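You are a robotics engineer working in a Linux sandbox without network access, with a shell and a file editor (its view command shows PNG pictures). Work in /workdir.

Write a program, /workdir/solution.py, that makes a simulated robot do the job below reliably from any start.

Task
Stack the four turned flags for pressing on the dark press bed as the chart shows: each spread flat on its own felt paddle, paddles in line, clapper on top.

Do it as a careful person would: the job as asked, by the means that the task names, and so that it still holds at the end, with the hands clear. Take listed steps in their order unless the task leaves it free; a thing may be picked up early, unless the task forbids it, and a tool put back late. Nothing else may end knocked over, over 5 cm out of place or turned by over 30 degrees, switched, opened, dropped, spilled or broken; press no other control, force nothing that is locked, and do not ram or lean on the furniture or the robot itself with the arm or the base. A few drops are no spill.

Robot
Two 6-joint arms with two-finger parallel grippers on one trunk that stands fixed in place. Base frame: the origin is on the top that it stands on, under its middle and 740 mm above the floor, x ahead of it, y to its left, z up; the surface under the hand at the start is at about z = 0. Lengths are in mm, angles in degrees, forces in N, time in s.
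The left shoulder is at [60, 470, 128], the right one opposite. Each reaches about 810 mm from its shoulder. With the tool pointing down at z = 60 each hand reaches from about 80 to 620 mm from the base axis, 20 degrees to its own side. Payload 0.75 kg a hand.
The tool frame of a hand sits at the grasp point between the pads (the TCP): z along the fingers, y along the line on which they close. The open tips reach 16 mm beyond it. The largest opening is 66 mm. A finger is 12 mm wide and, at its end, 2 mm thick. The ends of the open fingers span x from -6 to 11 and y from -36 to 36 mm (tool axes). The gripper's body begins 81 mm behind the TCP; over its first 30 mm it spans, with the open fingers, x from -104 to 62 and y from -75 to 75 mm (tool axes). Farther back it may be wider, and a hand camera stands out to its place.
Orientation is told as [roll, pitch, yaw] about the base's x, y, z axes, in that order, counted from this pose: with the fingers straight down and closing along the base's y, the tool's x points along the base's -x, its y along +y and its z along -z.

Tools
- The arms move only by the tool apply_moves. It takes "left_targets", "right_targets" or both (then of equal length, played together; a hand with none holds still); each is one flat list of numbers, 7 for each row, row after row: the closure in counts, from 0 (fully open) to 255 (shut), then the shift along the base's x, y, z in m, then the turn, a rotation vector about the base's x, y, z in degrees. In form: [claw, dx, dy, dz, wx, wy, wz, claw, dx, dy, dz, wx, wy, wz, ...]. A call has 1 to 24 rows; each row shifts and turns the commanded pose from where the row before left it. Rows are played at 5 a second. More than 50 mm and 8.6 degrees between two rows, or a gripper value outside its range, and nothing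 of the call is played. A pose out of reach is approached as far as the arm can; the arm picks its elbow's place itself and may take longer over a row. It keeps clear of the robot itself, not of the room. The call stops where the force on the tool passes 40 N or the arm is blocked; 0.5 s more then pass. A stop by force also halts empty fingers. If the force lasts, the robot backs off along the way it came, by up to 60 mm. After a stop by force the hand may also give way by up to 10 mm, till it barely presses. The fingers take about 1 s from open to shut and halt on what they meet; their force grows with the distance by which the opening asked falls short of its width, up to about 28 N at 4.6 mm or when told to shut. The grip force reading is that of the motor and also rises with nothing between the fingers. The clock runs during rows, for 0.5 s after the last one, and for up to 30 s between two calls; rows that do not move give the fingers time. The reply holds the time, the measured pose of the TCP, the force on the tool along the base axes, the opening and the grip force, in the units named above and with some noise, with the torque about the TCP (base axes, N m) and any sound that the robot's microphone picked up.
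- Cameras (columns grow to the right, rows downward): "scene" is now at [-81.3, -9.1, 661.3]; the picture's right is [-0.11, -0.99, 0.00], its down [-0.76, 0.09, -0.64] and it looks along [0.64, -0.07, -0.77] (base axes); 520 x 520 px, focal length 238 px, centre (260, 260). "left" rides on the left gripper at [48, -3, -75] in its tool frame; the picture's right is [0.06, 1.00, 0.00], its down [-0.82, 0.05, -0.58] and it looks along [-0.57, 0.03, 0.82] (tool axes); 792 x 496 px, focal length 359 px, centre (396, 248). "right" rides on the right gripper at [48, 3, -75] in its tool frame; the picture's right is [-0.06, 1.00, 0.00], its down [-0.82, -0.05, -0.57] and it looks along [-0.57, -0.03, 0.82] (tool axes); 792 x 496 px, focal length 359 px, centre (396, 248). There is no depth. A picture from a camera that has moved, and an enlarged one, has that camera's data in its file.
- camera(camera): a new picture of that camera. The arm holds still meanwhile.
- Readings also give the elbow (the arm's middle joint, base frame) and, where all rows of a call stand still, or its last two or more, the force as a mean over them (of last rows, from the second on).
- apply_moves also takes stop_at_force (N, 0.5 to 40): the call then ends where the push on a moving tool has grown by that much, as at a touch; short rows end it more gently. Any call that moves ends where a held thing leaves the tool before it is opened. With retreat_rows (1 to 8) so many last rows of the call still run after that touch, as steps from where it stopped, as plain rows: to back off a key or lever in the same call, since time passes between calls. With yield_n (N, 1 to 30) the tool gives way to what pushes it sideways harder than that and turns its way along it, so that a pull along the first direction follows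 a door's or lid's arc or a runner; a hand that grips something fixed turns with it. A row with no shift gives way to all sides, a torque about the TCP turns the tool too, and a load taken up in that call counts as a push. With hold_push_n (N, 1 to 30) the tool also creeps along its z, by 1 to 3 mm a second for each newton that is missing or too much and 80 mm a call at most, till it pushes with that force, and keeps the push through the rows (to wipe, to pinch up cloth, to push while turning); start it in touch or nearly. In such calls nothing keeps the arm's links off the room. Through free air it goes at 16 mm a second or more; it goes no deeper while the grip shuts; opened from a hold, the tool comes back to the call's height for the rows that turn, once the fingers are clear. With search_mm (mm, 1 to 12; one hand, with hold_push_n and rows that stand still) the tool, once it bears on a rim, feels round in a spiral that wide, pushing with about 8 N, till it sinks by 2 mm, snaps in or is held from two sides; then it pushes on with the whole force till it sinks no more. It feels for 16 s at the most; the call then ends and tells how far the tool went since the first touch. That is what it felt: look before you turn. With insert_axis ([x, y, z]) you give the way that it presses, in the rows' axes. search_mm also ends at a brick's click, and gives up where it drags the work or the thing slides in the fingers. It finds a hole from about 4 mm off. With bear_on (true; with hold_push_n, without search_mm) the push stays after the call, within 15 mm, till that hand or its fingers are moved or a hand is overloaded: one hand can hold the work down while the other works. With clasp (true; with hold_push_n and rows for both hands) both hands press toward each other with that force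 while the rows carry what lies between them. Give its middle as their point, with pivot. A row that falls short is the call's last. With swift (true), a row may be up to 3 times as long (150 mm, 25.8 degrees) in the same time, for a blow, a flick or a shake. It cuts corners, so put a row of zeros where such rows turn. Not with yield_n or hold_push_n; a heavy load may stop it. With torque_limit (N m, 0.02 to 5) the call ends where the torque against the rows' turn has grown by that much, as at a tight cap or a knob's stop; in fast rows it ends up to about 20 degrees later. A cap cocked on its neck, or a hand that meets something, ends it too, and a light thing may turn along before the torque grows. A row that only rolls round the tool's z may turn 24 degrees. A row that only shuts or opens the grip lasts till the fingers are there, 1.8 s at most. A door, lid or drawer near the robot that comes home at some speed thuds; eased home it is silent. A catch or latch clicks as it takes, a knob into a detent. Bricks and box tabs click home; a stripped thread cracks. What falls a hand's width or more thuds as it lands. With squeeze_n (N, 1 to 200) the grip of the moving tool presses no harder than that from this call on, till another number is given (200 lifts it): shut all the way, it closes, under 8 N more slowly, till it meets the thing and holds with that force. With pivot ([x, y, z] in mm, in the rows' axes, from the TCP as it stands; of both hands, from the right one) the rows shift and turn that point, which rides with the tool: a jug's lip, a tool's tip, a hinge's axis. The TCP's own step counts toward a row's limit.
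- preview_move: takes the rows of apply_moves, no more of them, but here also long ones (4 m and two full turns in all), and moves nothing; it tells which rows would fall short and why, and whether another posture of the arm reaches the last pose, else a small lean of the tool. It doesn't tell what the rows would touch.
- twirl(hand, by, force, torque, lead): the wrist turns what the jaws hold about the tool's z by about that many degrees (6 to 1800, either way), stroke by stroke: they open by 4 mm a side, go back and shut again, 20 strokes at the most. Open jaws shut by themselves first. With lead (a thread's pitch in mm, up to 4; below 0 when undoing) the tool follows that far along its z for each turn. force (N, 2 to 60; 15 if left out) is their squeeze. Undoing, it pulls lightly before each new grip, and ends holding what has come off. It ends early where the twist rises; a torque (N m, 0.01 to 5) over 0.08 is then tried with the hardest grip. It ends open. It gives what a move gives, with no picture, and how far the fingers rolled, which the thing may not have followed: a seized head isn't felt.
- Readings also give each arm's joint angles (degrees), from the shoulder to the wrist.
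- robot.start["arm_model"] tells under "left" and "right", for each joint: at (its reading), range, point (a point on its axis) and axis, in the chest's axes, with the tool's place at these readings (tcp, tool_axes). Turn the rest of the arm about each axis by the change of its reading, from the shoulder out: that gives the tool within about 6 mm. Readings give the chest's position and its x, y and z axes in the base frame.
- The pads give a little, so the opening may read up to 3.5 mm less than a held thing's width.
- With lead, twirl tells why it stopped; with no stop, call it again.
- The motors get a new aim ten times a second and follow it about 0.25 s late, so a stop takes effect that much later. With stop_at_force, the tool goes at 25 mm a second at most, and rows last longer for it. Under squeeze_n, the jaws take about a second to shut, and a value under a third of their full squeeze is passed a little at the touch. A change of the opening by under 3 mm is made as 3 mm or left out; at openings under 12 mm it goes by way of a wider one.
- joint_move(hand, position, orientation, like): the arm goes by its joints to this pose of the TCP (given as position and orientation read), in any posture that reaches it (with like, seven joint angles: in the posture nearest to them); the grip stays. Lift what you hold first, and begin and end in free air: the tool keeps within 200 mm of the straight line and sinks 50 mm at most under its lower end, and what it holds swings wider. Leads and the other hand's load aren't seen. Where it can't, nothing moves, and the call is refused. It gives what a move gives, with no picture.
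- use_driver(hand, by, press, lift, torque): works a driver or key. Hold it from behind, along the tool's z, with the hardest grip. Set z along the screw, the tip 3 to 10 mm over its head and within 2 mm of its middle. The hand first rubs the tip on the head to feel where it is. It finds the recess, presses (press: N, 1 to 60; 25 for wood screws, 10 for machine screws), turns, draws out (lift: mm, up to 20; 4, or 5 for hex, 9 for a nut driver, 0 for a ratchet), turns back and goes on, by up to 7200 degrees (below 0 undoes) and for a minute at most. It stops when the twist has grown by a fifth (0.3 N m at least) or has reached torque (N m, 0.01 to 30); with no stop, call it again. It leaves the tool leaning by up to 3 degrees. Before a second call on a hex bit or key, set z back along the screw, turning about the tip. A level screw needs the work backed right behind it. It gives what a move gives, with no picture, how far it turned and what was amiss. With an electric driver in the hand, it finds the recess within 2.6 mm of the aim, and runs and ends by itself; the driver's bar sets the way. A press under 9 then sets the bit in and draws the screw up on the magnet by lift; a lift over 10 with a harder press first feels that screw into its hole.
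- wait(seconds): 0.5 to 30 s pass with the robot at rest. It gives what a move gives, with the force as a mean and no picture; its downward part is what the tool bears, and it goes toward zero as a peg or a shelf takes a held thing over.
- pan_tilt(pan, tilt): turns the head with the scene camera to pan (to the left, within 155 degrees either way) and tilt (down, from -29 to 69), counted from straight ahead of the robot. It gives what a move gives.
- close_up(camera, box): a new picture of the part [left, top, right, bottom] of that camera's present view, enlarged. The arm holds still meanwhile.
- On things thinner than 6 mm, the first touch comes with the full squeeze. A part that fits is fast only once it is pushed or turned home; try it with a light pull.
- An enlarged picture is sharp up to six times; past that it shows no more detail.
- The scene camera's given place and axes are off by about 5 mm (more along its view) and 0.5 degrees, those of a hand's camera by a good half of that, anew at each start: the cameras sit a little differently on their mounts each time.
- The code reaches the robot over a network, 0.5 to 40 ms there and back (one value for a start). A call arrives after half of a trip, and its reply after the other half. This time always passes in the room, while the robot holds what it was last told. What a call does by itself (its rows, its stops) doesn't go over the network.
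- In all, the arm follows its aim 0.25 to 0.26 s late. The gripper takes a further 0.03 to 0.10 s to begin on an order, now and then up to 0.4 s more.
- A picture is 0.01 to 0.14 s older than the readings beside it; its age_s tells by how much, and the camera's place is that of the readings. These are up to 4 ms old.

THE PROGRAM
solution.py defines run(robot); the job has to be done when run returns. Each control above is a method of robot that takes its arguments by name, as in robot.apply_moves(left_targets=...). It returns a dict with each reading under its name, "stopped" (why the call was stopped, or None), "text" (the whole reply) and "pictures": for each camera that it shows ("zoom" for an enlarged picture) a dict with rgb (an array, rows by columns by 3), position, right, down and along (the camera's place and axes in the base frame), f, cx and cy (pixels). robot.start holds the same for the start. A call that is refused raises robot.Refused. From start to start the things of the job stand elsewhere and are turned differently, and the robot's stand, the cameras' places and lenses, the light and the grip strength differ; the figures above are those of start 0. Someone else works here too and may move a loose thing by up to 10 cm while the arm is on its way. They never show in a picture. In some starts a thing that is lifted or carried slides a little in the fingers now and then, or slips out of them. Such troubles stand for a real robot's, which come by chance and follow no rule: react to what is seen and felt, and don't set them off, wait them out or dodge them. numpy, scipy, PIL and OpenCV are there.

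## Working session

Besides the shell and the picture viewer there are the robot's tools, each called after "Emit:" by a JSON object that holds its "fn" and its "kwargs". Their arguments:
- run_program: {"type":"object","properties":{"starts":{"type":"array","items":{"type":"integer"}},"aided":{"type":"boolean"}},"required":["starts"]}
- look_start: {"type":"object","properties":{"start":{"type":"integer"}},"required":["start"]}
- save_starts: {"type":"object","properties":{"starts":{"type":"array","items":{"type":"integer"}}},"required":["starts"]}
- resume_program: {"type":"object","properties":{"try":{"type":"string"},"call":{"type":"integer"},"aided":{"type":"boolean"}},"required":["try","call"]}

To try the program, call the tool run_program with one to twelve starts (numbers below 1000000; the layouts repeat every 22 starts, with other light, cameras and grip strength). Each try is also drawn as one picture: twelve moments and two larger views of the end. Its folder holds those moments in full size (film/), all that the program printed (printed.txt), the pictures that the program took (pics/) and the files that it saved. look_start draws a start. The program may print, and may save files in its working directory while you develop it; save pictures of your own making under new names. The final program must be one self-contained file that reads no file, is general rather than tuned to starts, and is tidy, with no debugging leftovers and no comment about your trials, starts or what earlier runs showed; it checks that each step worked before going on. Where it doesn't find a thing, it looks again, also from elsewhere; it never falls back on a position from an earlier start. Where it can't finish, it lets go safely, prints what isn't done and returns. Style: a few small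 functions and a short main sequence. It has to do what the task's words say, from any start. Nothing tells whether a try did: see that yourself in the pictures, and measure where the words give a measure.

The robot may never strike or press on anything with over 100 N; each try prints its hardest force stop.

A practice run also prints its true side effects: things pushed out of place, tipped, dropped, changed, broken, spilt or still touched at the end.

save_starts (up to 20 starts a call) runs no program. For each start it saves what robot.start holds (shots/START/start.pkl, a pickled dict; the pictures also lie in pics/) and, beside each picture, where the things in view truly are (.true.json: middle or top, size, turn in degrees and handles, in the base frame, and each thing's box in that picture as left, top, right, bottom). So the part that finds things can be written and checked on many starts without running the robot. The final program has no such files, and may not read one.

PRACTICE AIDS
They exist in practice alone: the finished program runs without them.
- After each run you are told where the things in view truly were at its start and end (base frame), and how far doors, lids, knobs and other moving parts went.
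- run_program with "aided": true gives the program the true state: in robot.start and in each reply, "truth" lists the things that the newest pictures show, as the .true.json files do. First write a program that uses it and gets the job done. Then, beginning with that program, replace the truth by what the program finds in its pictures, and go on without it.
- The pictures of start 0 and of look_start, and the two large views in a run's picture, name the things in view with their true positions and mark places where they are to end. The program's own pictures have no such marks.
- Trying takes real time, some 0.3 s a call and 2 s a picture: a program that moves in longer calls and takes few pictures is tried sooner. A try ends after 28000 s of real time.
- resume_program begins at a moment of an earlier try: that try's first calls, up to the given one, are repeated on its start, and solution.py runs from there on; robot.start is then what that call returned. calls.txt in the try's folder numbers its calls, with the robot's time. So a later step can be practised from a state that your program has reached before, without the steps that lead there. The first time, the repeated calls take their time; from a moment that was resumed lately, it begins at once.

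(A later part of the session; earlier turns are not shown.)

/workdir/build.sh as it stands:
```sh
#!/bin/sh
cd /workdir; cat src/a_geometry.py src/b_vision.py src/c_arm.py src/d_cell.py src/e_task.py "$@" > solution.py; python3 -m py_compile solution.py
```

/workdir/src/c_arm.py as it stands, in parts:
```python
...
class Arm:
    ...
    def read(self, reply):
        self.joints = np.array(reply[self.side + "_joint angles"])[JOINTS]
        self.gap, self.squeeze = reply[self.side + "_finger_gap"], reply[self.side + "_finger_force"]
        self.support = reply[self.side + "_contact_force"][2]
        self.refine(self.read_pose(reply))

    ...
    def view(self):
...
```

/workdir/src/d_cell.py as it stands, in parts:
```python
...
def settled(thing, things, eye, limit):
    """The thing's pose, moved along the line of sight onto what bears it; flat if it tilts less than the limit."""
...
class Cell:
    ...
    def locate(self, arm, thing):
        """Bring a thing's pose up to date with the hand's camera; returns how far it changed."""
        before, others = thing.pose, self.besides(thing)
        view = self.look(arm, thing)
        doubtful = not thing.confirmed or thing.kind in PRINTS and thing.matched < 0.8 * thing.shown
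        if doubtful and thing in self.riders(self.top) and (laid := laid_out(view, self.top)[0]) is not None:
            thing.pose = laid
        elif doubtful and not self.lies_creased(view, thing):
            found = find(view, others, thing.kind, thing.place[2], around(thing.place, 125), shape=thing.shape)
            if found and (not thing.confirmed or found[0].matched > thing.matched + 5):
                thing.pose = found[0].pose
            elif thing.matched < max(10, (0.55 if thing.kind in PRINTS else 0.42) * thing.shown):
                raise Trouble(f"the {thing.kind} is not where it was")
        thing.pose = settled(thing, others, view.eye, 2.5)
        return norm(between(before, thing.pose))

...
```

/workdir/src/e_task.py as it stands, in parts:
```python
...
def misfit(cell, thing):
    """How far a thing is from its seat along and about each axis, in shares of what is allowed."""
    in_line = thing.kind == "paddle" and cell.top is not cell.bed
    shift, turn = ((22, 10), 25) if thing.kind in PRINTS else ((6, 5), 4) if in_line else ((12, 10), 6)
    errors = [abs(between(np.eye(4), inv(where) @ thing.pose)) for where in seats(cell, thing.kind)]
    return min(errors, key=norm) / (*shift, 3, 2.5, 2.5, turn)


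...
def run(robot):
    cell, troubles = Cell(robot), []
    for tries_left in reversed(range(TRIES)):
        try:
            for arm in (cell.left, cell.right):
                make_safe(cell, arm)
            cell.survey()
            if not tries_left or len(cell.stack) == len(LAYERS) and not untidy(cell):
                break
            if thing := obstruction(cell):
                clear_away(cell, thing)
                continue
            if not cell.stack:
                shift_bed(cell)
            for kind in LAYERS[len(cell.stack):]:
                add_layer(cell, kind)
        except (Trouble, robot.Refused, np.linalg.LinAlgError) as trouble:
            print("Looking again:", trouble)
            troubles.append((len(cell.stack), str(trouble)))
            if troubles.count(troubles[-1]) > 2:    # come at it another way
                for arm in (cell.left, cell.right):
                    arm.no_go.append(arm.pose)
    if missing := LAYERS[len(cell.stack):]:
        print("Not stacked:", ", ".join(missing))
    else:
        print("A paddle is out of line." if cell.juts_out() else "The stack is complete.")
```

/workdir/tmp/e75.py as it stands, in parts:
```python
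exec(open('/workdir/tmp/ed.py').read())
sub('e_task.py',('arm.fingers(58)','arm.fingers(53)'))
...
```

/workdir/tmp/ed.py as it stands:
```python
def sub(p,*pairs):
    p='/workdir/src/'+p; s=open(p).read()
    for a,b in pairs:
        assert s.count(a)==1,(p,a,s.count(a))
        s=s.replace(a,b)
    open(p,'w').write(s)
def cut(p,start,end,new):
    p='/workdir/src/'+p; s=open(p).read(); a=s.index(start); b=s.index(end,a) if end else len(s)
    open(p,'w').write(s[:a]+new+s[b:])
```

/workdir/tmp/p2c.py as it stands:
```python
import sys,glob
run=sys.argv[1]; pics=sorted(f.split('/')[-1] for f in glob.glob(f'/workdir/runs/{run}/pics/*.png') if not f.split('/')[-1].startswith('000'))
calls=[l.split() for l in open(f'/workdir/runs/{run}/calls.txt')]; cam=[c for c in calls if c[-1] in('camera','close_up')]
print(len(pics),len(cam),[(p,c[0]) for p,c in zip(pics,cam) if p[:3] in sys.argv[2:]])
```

```bash
cd /workdir && python3 - <<'E'
exec(open('/workdir/tmp/ed.py').read())
sub('e_task.py',("(*shift, 3, 2.5, 2.5, turn)","(*shift, 3, 2, 2, turn)"))
sub('d_cell.py',("settled(thing, others, view.eye, 2.5)","settled(thing, others, view.eye, 2)"))
E
./build.sh dev/hook.py dev/e18.py; wc -l runs/073_start18224/calls.txt; sed -n '308,320p' runs/073_start18224/calls.txt; python3 tmp/p2c.py 071_start18224 466 470 472
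```

```text
415 runs/073_start18224/calls.txt
308 442.7 s apply_moves
309 444.0 s apply_moves
310 444.9 s apply_moves
311 444.9 s camera
312 450.6 s apply_moves
313 453.6 s apply_moves
314 454.3 s apply_moves
315 454.4 s close_up
316 454.4 s close_up
317 454.4 s close_up
318 458.8 s apply_moves
319 459.6 s apply_moves
320 459.6 s camera
119 119 [('466_left.png', '424'), ('470_zoom.png', '428'), ('472_zoom.png', '430')]
```

Emit:
{"fn": "resume_program", "kwargs": {"try": "073_start18224", "call": 314, "aided": true}}

```text
start 18224: the program ran to its end; ended at 577 s after 108 calls; force stops 0; side effects: none; picture: runs/074_start18224/film.png
truly, at the start (base frame, mm): felt paddle middle [283.0, -28.0, 19.0], turned -91.0 degrees; felt paddle middle [285.0, 102.0, 19.0], turned -91.0 degrees; felt paddle middle [285.0, 256.0, 19.0], turned 100.0 degrees; felt paddle middle [217.0, 442.0, 19.0], turned 166.0 degrees; turned deer flag middle [394.0, -505.0, 1.0], its own corners [[420.0, -543.0, 1.0], [420.0, -467.0, 1.0], [320.0, -505.0, 1.0], [320.0, -505.0, 1.0]], 100% lying open; turned holly flag middle [267.0, -396.0, 1.0], its own corners [[291.0, -435.0, 1.0], [294.0, -360.0, 1.0], [193.0, -393.0, 0.0], [193.0, -393.0, 0.0]], 100% lying open; turned star flag middle [395.0, -394.0, 1.0], its own corners [[422.0, -432.0, 1.0], [420.0, -356.0, 1.0], [322.0, -394.0, 0.0], [322.0, -394.0, 0.0]], 100% lying open; turned forest flag middle [259.0, -521.0, 1.0], its own corners [[272.0, -565.0, 1.0], [295.0, -493.0, 1.0], [189.0, -500.0, 0.0], [189.0, -500.0, 0.0]], 100% lying open; wooden clapper middle [449.0, 34.0, 40.0], turned -1.0 degrees; dark press bed middle [325.0, -221.0, 24.0], turned -11.0 degrees
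truly, at the end (base frame, mm): felt paddle middle [317.0, -220.0, 43.0], turned -101.0 degrees; felt paddle middle [318.0, -221.0, 56.0], turned -100.0 degrees; felt paddle middle [318.0, -220.0, 69.0], turned -100.0 degrees; felt paddle middle [315.0, -224.0, 82.0], turned -101.0 degrees; wooden clapper middle [333.0, -224.0, 117.0], turned 79.0 degrees; dark press bed middle [325.0, -221.0, 24.0], turned -11.0 degrees
The stack is complete.
```

Emit:
{"fn": "resume_program", "kwargs": {"try": "071_start18224", "call": 427, "aided": true}}

```text
start 18224: the program ran to its end; ended at 757 s after 145 calls; force stops 0; side effects: none; picture: runs/075_start18224/film.png
truly, at the start (base frame, mm): felt paddle middle [283.0, -28.0, 19.0], turned -91.0 degrees; felt paddle middle [285.0, 102.0, 19.0], turned -91.0 degrees; felt paddle middle [285.0, 256.0, 19.0], turned 100.0 degrees; felt paddle middle [217.0, 442.0, 19.0], turned 166.0 degrees; turned deer flag middle [394.0, -505.0, 1.0], its own corners [[420.0, -543.0, 1.0], [420.0, -467.0, 1.0], [320.0, -505.0, 1.0], [320.0, -505.0, 1.0]], 100% lying open; turned holly flag middle [267.0, -396.0, 1.0], its own corners [[291.0, -435.0, 1.0], [294.0, -360.0, 1.0], [193.0, -393.0, 0.0], [193.0, -393.0, 0.0]], 100% lying open; turned star flag middle [395.0, -394.0, 1.0], its own corners [[422.0, -432.0, 1.0], [420.0, -356.0, 1.0], [322.0, -394.0, 0.0], [322.0, -394.0, 0.0]], 100% lying open; turned forest flag middle [259.0, -521.0, 1.0], its own corners [[272.0, -565.0, 1.0], [295.0, -493.0, 1.0], [189.0, -500.0, 0.0], [189.0, -500.0, 0.0]], 100% lying open; wooden clapper middle [449.0, 34.0, 40.0], turned -1.0 degrees; dark press bed middle [325.0, -221.0, 24.0], turned -11.0 degrees
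truly, at the end (base frame, mm): felt paddle middle [317.0, -220.0, 43.0], turned -101.0 degrees; felt paddle middle [318.0, -221.0, 56.0], turned -100.0 degrees; felt paddle middle [318.0, -220.0, 69.0], turned -100.0 degrees; felt paddle middle [312.0, -228.0, 82.0], turned -104.0 degrees; wooden clapper middle [332.0, -229.0, 117.0], turned 77.0 degrees; dark press bed middle [325.0, -221.0, 24.0], turned -11.0 degrees
Looking again: the right hand's picture doesn't show things where they were
The stack is complete.
```

```bash
cd /workdir; diff -r src src_bak_071; for r in 074 075; do echo == $r; grep -v "step\|    move\|grip change" runs/${r}_start18224/dev.txt | cut -c1-165 | head -60; done
```

```text
diff -r src/c_arm.py src_bak_071/c_arm.py
49c49
<         self.no_go = []                        # poses at which it has had trouble
---
>         self.no_go = []                        # poses of which it has fallen short
diff -r src/d_cell.py src_bak_071/d_cell.py
355c355
<         thing.pose = settled(thing, others, view.eye, 2)
---
>         thing.pose = settled(thing, others, view.eye, 2.5)
diff -r src/e_task.py src_bak_071/e_task.py
301c301
<     return min(errors, key=norm) / (*shift, 3, 2, 2, turn)
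---
>     return min(errors, key=norm) / (*shift, 3, 2.5, 2.5, turn)
428,429c428
<                 for arm in (cell.left, cell.right):
<                     arm.no_go.append(arm.pose)
---
>                 cell.right.no_go.append(cell.right.pose)
== 074
10 t457 survey stack 6 boa(344 73 -0|-0 t0.0) bed(329 -216 12|-11 t0.0) pad(339 -219 36|-11 t0.0) dee(352 -222 47|-11 t0.0) pad(340 -219 49|-10 t0.0) hol(353 -221 60
10 t457 move_rigid right paddle (244 -4 12|180 t0.0) grip (-82 0 19|180 t0.0) to (340 -218 75|-10 t0.0)
13 t471   look r [ 1.8  7.6 -2.   0.4  2.5 -4.5] 156/181 paddle 68/68 (247 -5 10|180 t1.1) err[4 3 -2|1] T0 
15 t472   look r [ 1.2 -0.5 -0.1 -0.2  0.3 -0.2] 134/163 paddle 62/62 (249 -5 11|180 t1.4) err[6 4 -1|1] T0 
19 t477   hold gap 29.2
21 t479   look r [-0.2  1.1 -0.1 -0.  -0.   0.1] 98/117 paddle 32/32 (248 -6 95|180 t0.8) err[6 5 1|1] T1 
24 t486   look r [-1.7 -0.6 -0.2  0.   0.1 -0.1] 57/71 paddle 32/32 (340 -218 109|-10 t0.8) err[3 8 -2|1] T3 
28 t489   look r [ 0.8 -2.4 -0.9  0.2 -0.1  0.4] 65/79 paddle 32/32 (337 -220 89|-10 t0.2) err[3 9 -2|1] T4 
38 t498     press (259 -204 90|170 t0.4) gap 29.2 F [-0.2, -0.8, 4.6]
42 t501   look r [ 0.4 -0.5  1.9  0.3  0.1  0.3] 167/181 paddle 64/64 (339 -219 77|-10 t2.0) err[6 8 -2|1] T4 
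42 t501   seated True [-0.8 -1.3  2.2 -0.6 -1.9  0.1]
42 t501 DONE paddle 7
42 t501 move_flag right forest (261 -514 -0|-17 t0.1) grip (10 0 16|90 t0.0) to (351 -221 88|-10 t2.0)
45 t506   look r [-2.3 -6.7  1.  -0.5 -1.4 -0.1] 200/217 forest 62/68 (263 -513 -0|-17 t0.0) err[11 6 0|0] T 1.0
47 t508   look r [-2.   0.   0.1  0.  -0.2  0. ] 97/111 forest 56/61 (263 -513 -0|-17 t0.0) err[11 6 0|0] T 1.0
54 t514     press (275 -516 19|74 t0.4) gap 29.9 F [-0.6, -0.9, 8.2]
55 t518     press (274 -515 19|73 t0.1) gap 7.4 F [-5.3, 0.3, 8.7]
55 t518   hold gap 7.4
57 t520   look r [-1.1  1.6 -0.5 -0.2 -0.2 -0.3] 130/177 forest 56/61 (263 -513 174|-17 t0.6) err[-6 11 24|1] T 0.6
59 t524   look r [-3.7  0.3 -1.7  1.3  0.3 -0.1] 228/254 forest 56/61 (286 -209 172|-10 t1.7) err[-10 10 21|-1] T 0.56
65 t533   look r [-1.5 -1.8  0.1 -0.1  0.3 -0.1] 366/410 forest 64/66 (351 -220 89|-8 t2.2) err[5 9 -5|1] T 1.0
65 t533   RES forest [[45, -35, 17], [45, 40, 18], [-48, 0, 12]] 1.0 64/66
65 t533   seated True [ 0.2  2.3 -0.5 -0.   0.1  1.8]
65 t533   length 90 (17 2 11|1 t0.0)
65 t533 DONE forest 8
65 t533 move_rigid right clapper (450 41 12|90 t0.0) grip (-9 0 51|0 t35.0) to (338 -220 91|170 t2.3)
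68 t536   look r [-3.7 -1.1  1.2 -0.1 -0.1  0. ] 272/288 clapper 56/63 (450 42 12|90 t0.0) err[1 8 0|1] T0 
71 t538   look r [-1.8 -0.3  0.9  0.  -0.1 -0. ] 249/265 clapper 55/63 (450 43 12|90 t0.1) err[1 9 -0|1] T0 
75 t542   hold gap 23.7
78 t545   look r [-2.2 -0.3  0.7  0.   0.1 -0.1] 162/178 clapper 55/63 (448 43 113|90 t0.9) err[1 7 -0|1] T1 
80 t549   look r [-0.1 -1.7 -0.6 -0.2 -0.1 -0.1] 173/189 clapper 55/63 (336 -220 129|170 t0.6) err[0 2 1|1] T1 
85 t552   look r [-1.5 -1.4  0.2  0.   0.   0. ] 176/192 clapper 55/63 (336 -221 106|170 t2.4) err[3 2 0|1] T3 
96 t561     press (343 -220 143|170 t33.0) gap 23.7 F [-0.7, 0.1, 1.2]
97 t564     press (343 -221 139|170 t32.8) gap 23.7 F [0.7, -0.1, 7.9]
101 t567   look r [-4.   1.6 -3.4  0.1  0.2  0.1] 241/257 clapper 48/63 (339 -218 91|170 t2.3) err[6 6 2|1] T0 
101 t567   seated True [   1.6    2.     1.1   -0.     0.1 -179.5]
101 t567 DONE clapper 9
107 t577 survey stack 9 boa(344 73 -0|-0 t0.0) bed(329 -216 12|-11 t0.0) pad(339 -219 36|-11 t0.0) dee(352 -222 47|-11 t0.0) pad(340 -219 49|-10 t0.0) hol(353 -221 6
108 t577 END p[ 1  0 13  1] p[ 1  1 26  1] p[-1 -4 39  0] c[ -2  -1  53 180] deer? holly? star? forest?
== 075
10 t580 survey stack 6 boa(344 73 -0|-0 t0.0) bed(329 -216 12|-11 t0.0) pad(339 -219 36|-11 t0.0) dee(352 -222 47|-11 t0.0) pad(340 -219 49|-10 t0.0) hol(353 -221 60
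10 t580 move_rigid right paddle (246 -4 12|180 t0.0) grip (-82 0 19|180 t0.0) to (340 -218 75|-10 t0.0)
13 t592   look r [ 2.1  7.7 -2.5  0.3  2.5 -4.6] 154/178 paddle 68/68 (249 -5 10|180 t0.7) err[4 4 -2|1] T0 
15 t593   look r [ 1.1 -0.6  0.9 -0.   0.2 -0.2] 137/165 paddle 64/64 (251 -5 11|180 t1.3) err[6 5 -1|1] T0 
20 t598   hold gap 29.2
22 t600   look r [ 0.4  0.9 -0.  -0.  -0.1  0.1] 104/119 paddle 30/30 (252 -4 94|180 t0.9) err[7 5 -1|2] T0 
25 t608   xx look the right hand's picture doesn't show things where they were
25 t608   xx check_load the right hand's picture doesn't show things where they were
25 t608   xx move_rigid the right hand's picture doesn't show things where they were
25 t608   xx add_layer the right hand's picture doesn't show things where they were
27 t614   look r [ 0.9 -0.4 -1.5  0.1 -0.1 -0. ] 57/70 paddle 30/30 (338 -224 139|-10 t1.3) err[3 9 -2|1] T3 
30 t622   look r [-2.8 -0.4  3.6  0.   0.1  0. ] 118/148 paddle 30/30 (252 -5 128|180 t0.9) err[9 6 -2|1] T1 
34 t627   look r [-3.  -2.1 -0.4  0.5 -0.7 -0. ] 100/113 paddle 30/30 (251 -3 27|180 t0.4) err[6 6 2|2] T1 
42 t634     press (335 -5 33|-0 t0.9) gap 29.2 F [1.8, 0.3, 3.1]
46 t638   look r [ 3.6  1.  -2.7 -0.8  0.7 -0.3] 136/176 paddle 65/65 (255 -5 10|179 t1.1) err[7 4 -2|0] T0 
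51 t643 survey stack 6 boa(344 73 -0|-0 t0.0) bed(329 -215 12|-11 t0.0) pad(339 -219 36|-11 t0.0) dee(352 -222 47|-11 t0.0) pad(340 -219 49|-10 t0.0) hol(353 -221 60
51 t643 move_rigid right paddle (249 -4 12|179 t0.0) grip (-82 0 19|180 t0.0) to (340 -218 75|-10 t0.0)
54 t654   look r [-2.7  1.7  1.4  0.1  0.  -0.1] 150/179 paddle 68/68 (252 -4 11|179 t1.1) err[4 6 -1|0] T0 
56 t655   look r [ 0.1 -1.2  0.4  0.3 -0.1 -0. ] 138/163 paddle 64/64 (254 -4 12|179 t1.4) err[6 6 -0|0] T0 
59 t658   hold gap 29.2
61 t660   look r [ 0.1  1.3  0.   0.  -0.1  0. ] 100/117 paddle 31/31 (254 -5 95|180 t0.9) err[6 6 1|1] T1 
64 t668   look r [-1.6 -1.   0.1  0.  -0.  -0. ] 56/70 paddle 31/31 (338 -219 108|-10 t1.1) err[3 10 -1|1] T3 
67 t670   look r [ 1.3 -2.6 -1.2  0.2 -0.   0.4] 65/79 paddle 31/31 (338 -220 89|-10 t0.4) err[3 10 -1|1] T3 
75 t677     press (259 -204 93|170 t0.2) gap 29.2 F [0.2, 0.9, 4.8]
79 t680   look r [-0.  -0.7  1.   0.2  0.   0.2] 167/181 paddle 60/62 (337 -222 77|-12 t1.8) err[7 9 -1|1] T3 
79 t680   seated True [-1.7 -4.2  0.   0.   0.  -1.7]
79 t680 DONE paddle 7
79 t680 move_flag right forest (261 -514 -0|-17 t0.1) grip (10 0 16|90 t0.0) to (350 -224 86|-12 t0.0)
82 t686   look r [-2.6 -7.7  0.8 -0.6 -1.4 -0.1] 189/209 forest 63/68 (263 -513 -0|-17 t0.0) err[11 6 0|0] T 1.0
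84 t687   look r [-2.   0.1  0.3  0.1 -0.2 -0. ] 104/118 forest 59/63 (264 -513 -0|-17 t0.0) err[12 6 0|0] T 1.0
90 t693     press (274 -516 19|73 t0.1) gap 29.9 F [1.9, 0.2, 6.7]
91 t696     press (274 -516 19|73 t0.0) gap 6.9 F [-1.3, 0.1, 8.5]
91 t696   hold gap 6.9
93 t699   look r [-0.8 -0.5 -1.6 -0.3 -0.1 -0.5] 138/195 forest 59/63 (262 -513 172|-17 t0.4) err[-5 13 24|0] T 0.62
95 t703   look r [-5.9  1.6 -1.8  1.3 -0.  -0.2] 197/253 forest 59/63 (284 -210 169|-12 t0.8) err[-7 11 21|-1] T 0.6
101 t711   look r [-0.2  0.  -0.1  0.1  0.4 -0. ] 350/418 forest 63/66 (352 -226 86|-7 t0.0) err[5 10 -7|3] T 1.0
101 t711   RES forest [[48, -36, 17], [48, 38, 18], [-44, -5, 12]] 1.0 63/66
101 t711   seated True [2.8 0.1 0.  0.  0.  5.1]
101 t711   length 92 (20 0 11|5 t0.0)
101 t711 DONE forest 8
101 t711 move_rigid right clapper (451 42 12|90 t0.0) grip (-9 0 51|0 t35.0) to (337 -222 88|168 t0.0)
104 t715   look r [-2.7 -1.4  2.3 -0.1  0.   0. ] 268/285 clapper 56/63 (450 42 12|90 t0.0) err[1 8 0|1] T0 
107 t717   look r [-1.9 -0.5  1.6 -0.1 -0.1 -0.1] 247/264 clapper 55/63 (450 43 12|90 t0.1) err[1 9 -0|1] T0 
111 t721   hold gap 23.7
115 t724   look r [-1.6 -0.   0.6 -0.   0.1 -0.1] 163/180 clapper 55/63 (450 44 116|90 t0.1) err[2 8 0|1] T0 
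118 t728   look r [-0.2 -1.3 -0.9 -0.2 -0.1 -0. ] 174/191 clapper 55/63 (334 -226 126|168 t1.2) err[0 3 2|0] T1 
123 t732   look r [-1.4 -1.6 -0.1  0.   0.  -0. ] 179/196 clapper 55/63 (334 -223 102|168 t0.1) err[2 4 0|0] T0 
133 t740     press (345 -225 139|168 t35.4) gap 23.7 F [-3.4, -1.5, -0.1]
134 t743     press (345 -225 137|168 t35.4) gap 23.7 F [0.3, 0.6, 9.3]
138 t746   look r [-11.4  -1.  -12.7   0.1   0.7   0. ] 215/253 clapper 35/60 (341 -229 88|169 t0.1) err[9 0 -1|2] T0 
138 t746   seated True [   5.1   -5.3    0.     0.     0.  -179.3]
138 t746 DONE clapper 9
144 t756 survey stack 9 boa(344 73 -0|-0 t0.0) bed(329 -215 12|-11 t0.0) pad(339 -219 36|-11 t0.0) dee(352 -222 47|-11 t0.0) pad(340 -219 49|-10 t0.0) hol(353 -221 6
145 t756 END p[ 1  0 13  1] p[ 1  1 26  1] p[ -3 -10  39  -3] c[ -2  -6  53 178] deer? holly? star? forest?
```

```bash
cd /workdir && python3 - <<'E'
exec(open('/workdir/tmp/ed.py').read())
sub('e_task.py',("(*shift, 3, 2, 2, turn)","(*shift, 3, 2.5, 2.5, turn)"))
sub('d_cell.py',("settled(thing, others, view.eye, 2)","settled(thing, others, view.eye, 2.5)"))
E
diff -r src src_bak_071; ./build.sh dev/hook.py dev/e18.py && sed -i 's/troubles.count(troubles\[-1\]) > 2:/troubles.count(troubles[-1]) > 0:/' solution.py && grep -n "troubles.count" solution.py
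```

```text
diff -r src/c_arm.py src_bak_071/c_arm.py
49c49
<         self.no_go = []                        # poses at which it has had trouble
---
>         self.no_go = []                        # poses of which it has fallen short
diff -r src/e_task.py src_bak_071/e_task.py
428,429c428
<                 for arm in (cell.left, cell.right):
<                     arm.no_go.append(arm.pose)
---
>                 cell.right.no_go.append(cell.right.pose)
1432:            if troubles.count(troubles[-1]) > 0:    # come at it another way
```

Emit:
{"fn": "resume_program", "kwargs": {"try": "071_start18224", "call": 222, "aided": true}}

```text
start 18224: the program ran to its end; ended at 544 s after 197 calls; force stops 0; side effects: none; picture: runs/076_start18224/film.png
truly, at the start (base frame, mm): felt paddle middle [283.0, -28.0, 19.0], turned -91.0 degrees; felt paddle middle [285.0, 102.0, 19.0], turned -91.0 degrees; felt paddle middle [285.0, 256.0, 19.0], turned 100.0 degrees; felt paddle middle [217.0, 442.0, 19.0], turned 166.0 degrees; turned deer flag middle [394.0, -505.0, 1.0], its own corners [[420.0, -543.0, 1.0], [420.0, -467.0, 1.0], [320.0, -505.0, 1.0], [320.0, -505.0, 1.0]], 100% lying open; turned holly flag middle [267.0, -396.0, 1.0], its own corners [[291.0, -435.0, 1.0], [294.0, -360.0, 1.0], [193.0, -393.0, 0.0], [193.0, -393.0, 0.0]], 100% lying open; turned star flag middle [395.0, -394.0, 1.0], its own corners [[422.0, -432.0, 1.0], [420.0, -356.0, 1.0], [322.0, -394.0, 0.0], [322.0, -394.0, 0.0]], 100% lying open; turned forest flag middle [259.0, -521.0, 1.0], its own corners [[272.0, -565.0, 1.0], [295.0, -493.0, 1.0], [189.0, -500.0, 0.0], [189.0, -500.0, 0.0]], 100% lying open; wooden clapper middle [449.0, 34.0,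 40.0], turned -1.0 degrees; dark press bed middle [325.0, -221.0, 24.0], turned -11.0 degrees
truly, at the end (base frame, mm): felt paddle middle [317.0, -221.0, 43.0], turned -101.0 degrees; felt paddle middle [318.0, -221.0, 56.0], turned -100.0 degrees; felt paddle middle [318.0, -220.0, 69.0], turned -100.0 degrees; felt paddle middle [315.0, -223.0, 83.0], turned -101.0 degrees; turned star flag middle [367.0, -227.0, 75.0], its own corners [[377.0, -263.0, 75.0], [393.0, -200.0, 75.0], [302.0, -215.0, 75.0], [302.0, -215.0, 75.0]], 100% lying open; wooden clapper middle [333.0, -222.0, 117.0], turned 79.0 degrees; dark press bed middle [325.0, -221.0, 24.0], turned -11.0 degrees
Looking again: no hand can get at the paddle
Looking again: the paddle has slipped in the fingers
While putting back: the paddle has slipped in the fingers
The stack is complete.
```

```bash
cd /workdir && grep -E "move_rigid|slide|xx add|grip change|END|seated" runs/076_start18224/dev.txt | cut -c1-140 | head -30; ./build.sh && cp solution.py final_v4.py && diff final_v3.py solution.py; grep -c "LOG\|pickle" solution.py; awk 'length>120' solution.py
```

```text
10 t287   xx add_layer no hand can get at the paddle
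13 t287 move_rigid left paddle (208 432 12|-103 t0.0) grip (-82 0 19|0 t0.0) to (238 0 12|180 t0.0)
22 t342   xx move_rigid the paddle has slipped in the fingers
22 t342   xx add_layer the paddle has slipped in the fingers
37 t358 slide left paddle (207 430 12|-102 t0.0) grip (0 0 27|60 t0.0) to (227 396 12|-102 t0.0)
53 t381 move_rigid left paddle (209 421 12|-101 t0.0) grip (-88 0 19|0 t12.0) to (300 -22 12|-90 t0.0)
62 t398   grip change [ 0.5  0.1  0.2 -0.   0.6  0.3] gap 29.2
64 t403   grip change [-0.   0.  -0.   0.  -0.1  0. ] gap 29.2
66 t405   grip change [-0.  0. -0. -0. -0.  0.] gap 29.2
81 t418 move_rigid right paddle (299 -21 12|-90 t0.0) grip (-81 0 19|0 t12.0) to (340 -218 75|-10 t0.0)
92 t432   grip change [1.7 0.1 0.1 0.  1.4 0.1] gap 29.2
94 t435   grip change [-0.1  0.  -0.  -0.  -0.   0. ] gap 29.2
98 t438   grip change [ 0. -0.  0.  0. -0. -0.] gap 29.2
112 t450   seated False [-0.7  0.6  4.2  0.6 -4.   0.4]
112 t450   seated False [-0.7  0.6  4.2  0.6 -4.   0.4]
116 t453   seated False [ 8.4  0.9  5.2 -2.9 -4.1  0.4]
116 t453   seated False [ 8.4  0.9  5.2 -2.9 -4.1  0.4]
134 t469   seated True [-1.3 -1.4  0.   0.   0.  -0.4]
147 t487   grip change [0. 0. 0. 0. 0. 0.] gap 3.0
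149 t491   grip change [0. 0. 0. 0. 0. 0.] gap 3.0
155 t499   seated True [5.9 0.2 0.  0.  0.  0.6]
155 t499 move_rigid right clapper (450 42 12|90 t0.0) grip (-9 0 51|0 t35.0) to (338 -218 88|170 t0.0)
169 t513   grip change [0. 0. 0. 0. 0. 0.] gap 23.7
171 t516   grip change [0. 0. 0. 0. 0. 0.] gap 23.7
175 t519   grip change [0. 0. 0. 0. 0. 0.] gap 23.7
190 t534   seated True [  5.4  -5.7   0.    0.    0.  179.5]
197 t543 END p[ 1  1 13  1] p[ 1  1 26  1] p[-2 -2 40  0] c[ -2   2  53 180] deer? holly? star[[48, -32, 13], [52, 33, 13], [-35, 2, 13]] 1.
420c420
<         self.no_go = []                        # poses of which it has fallen short
---
>         self.no_go = []                        # poses at which it has had trouble
1433c1433,1434
<                 cell.right.no_go.append(cell.right.pose)
---
>                 for arm in (cell.left, cell.right):
>                     arm.no_go.append(arm.pose)
0
```

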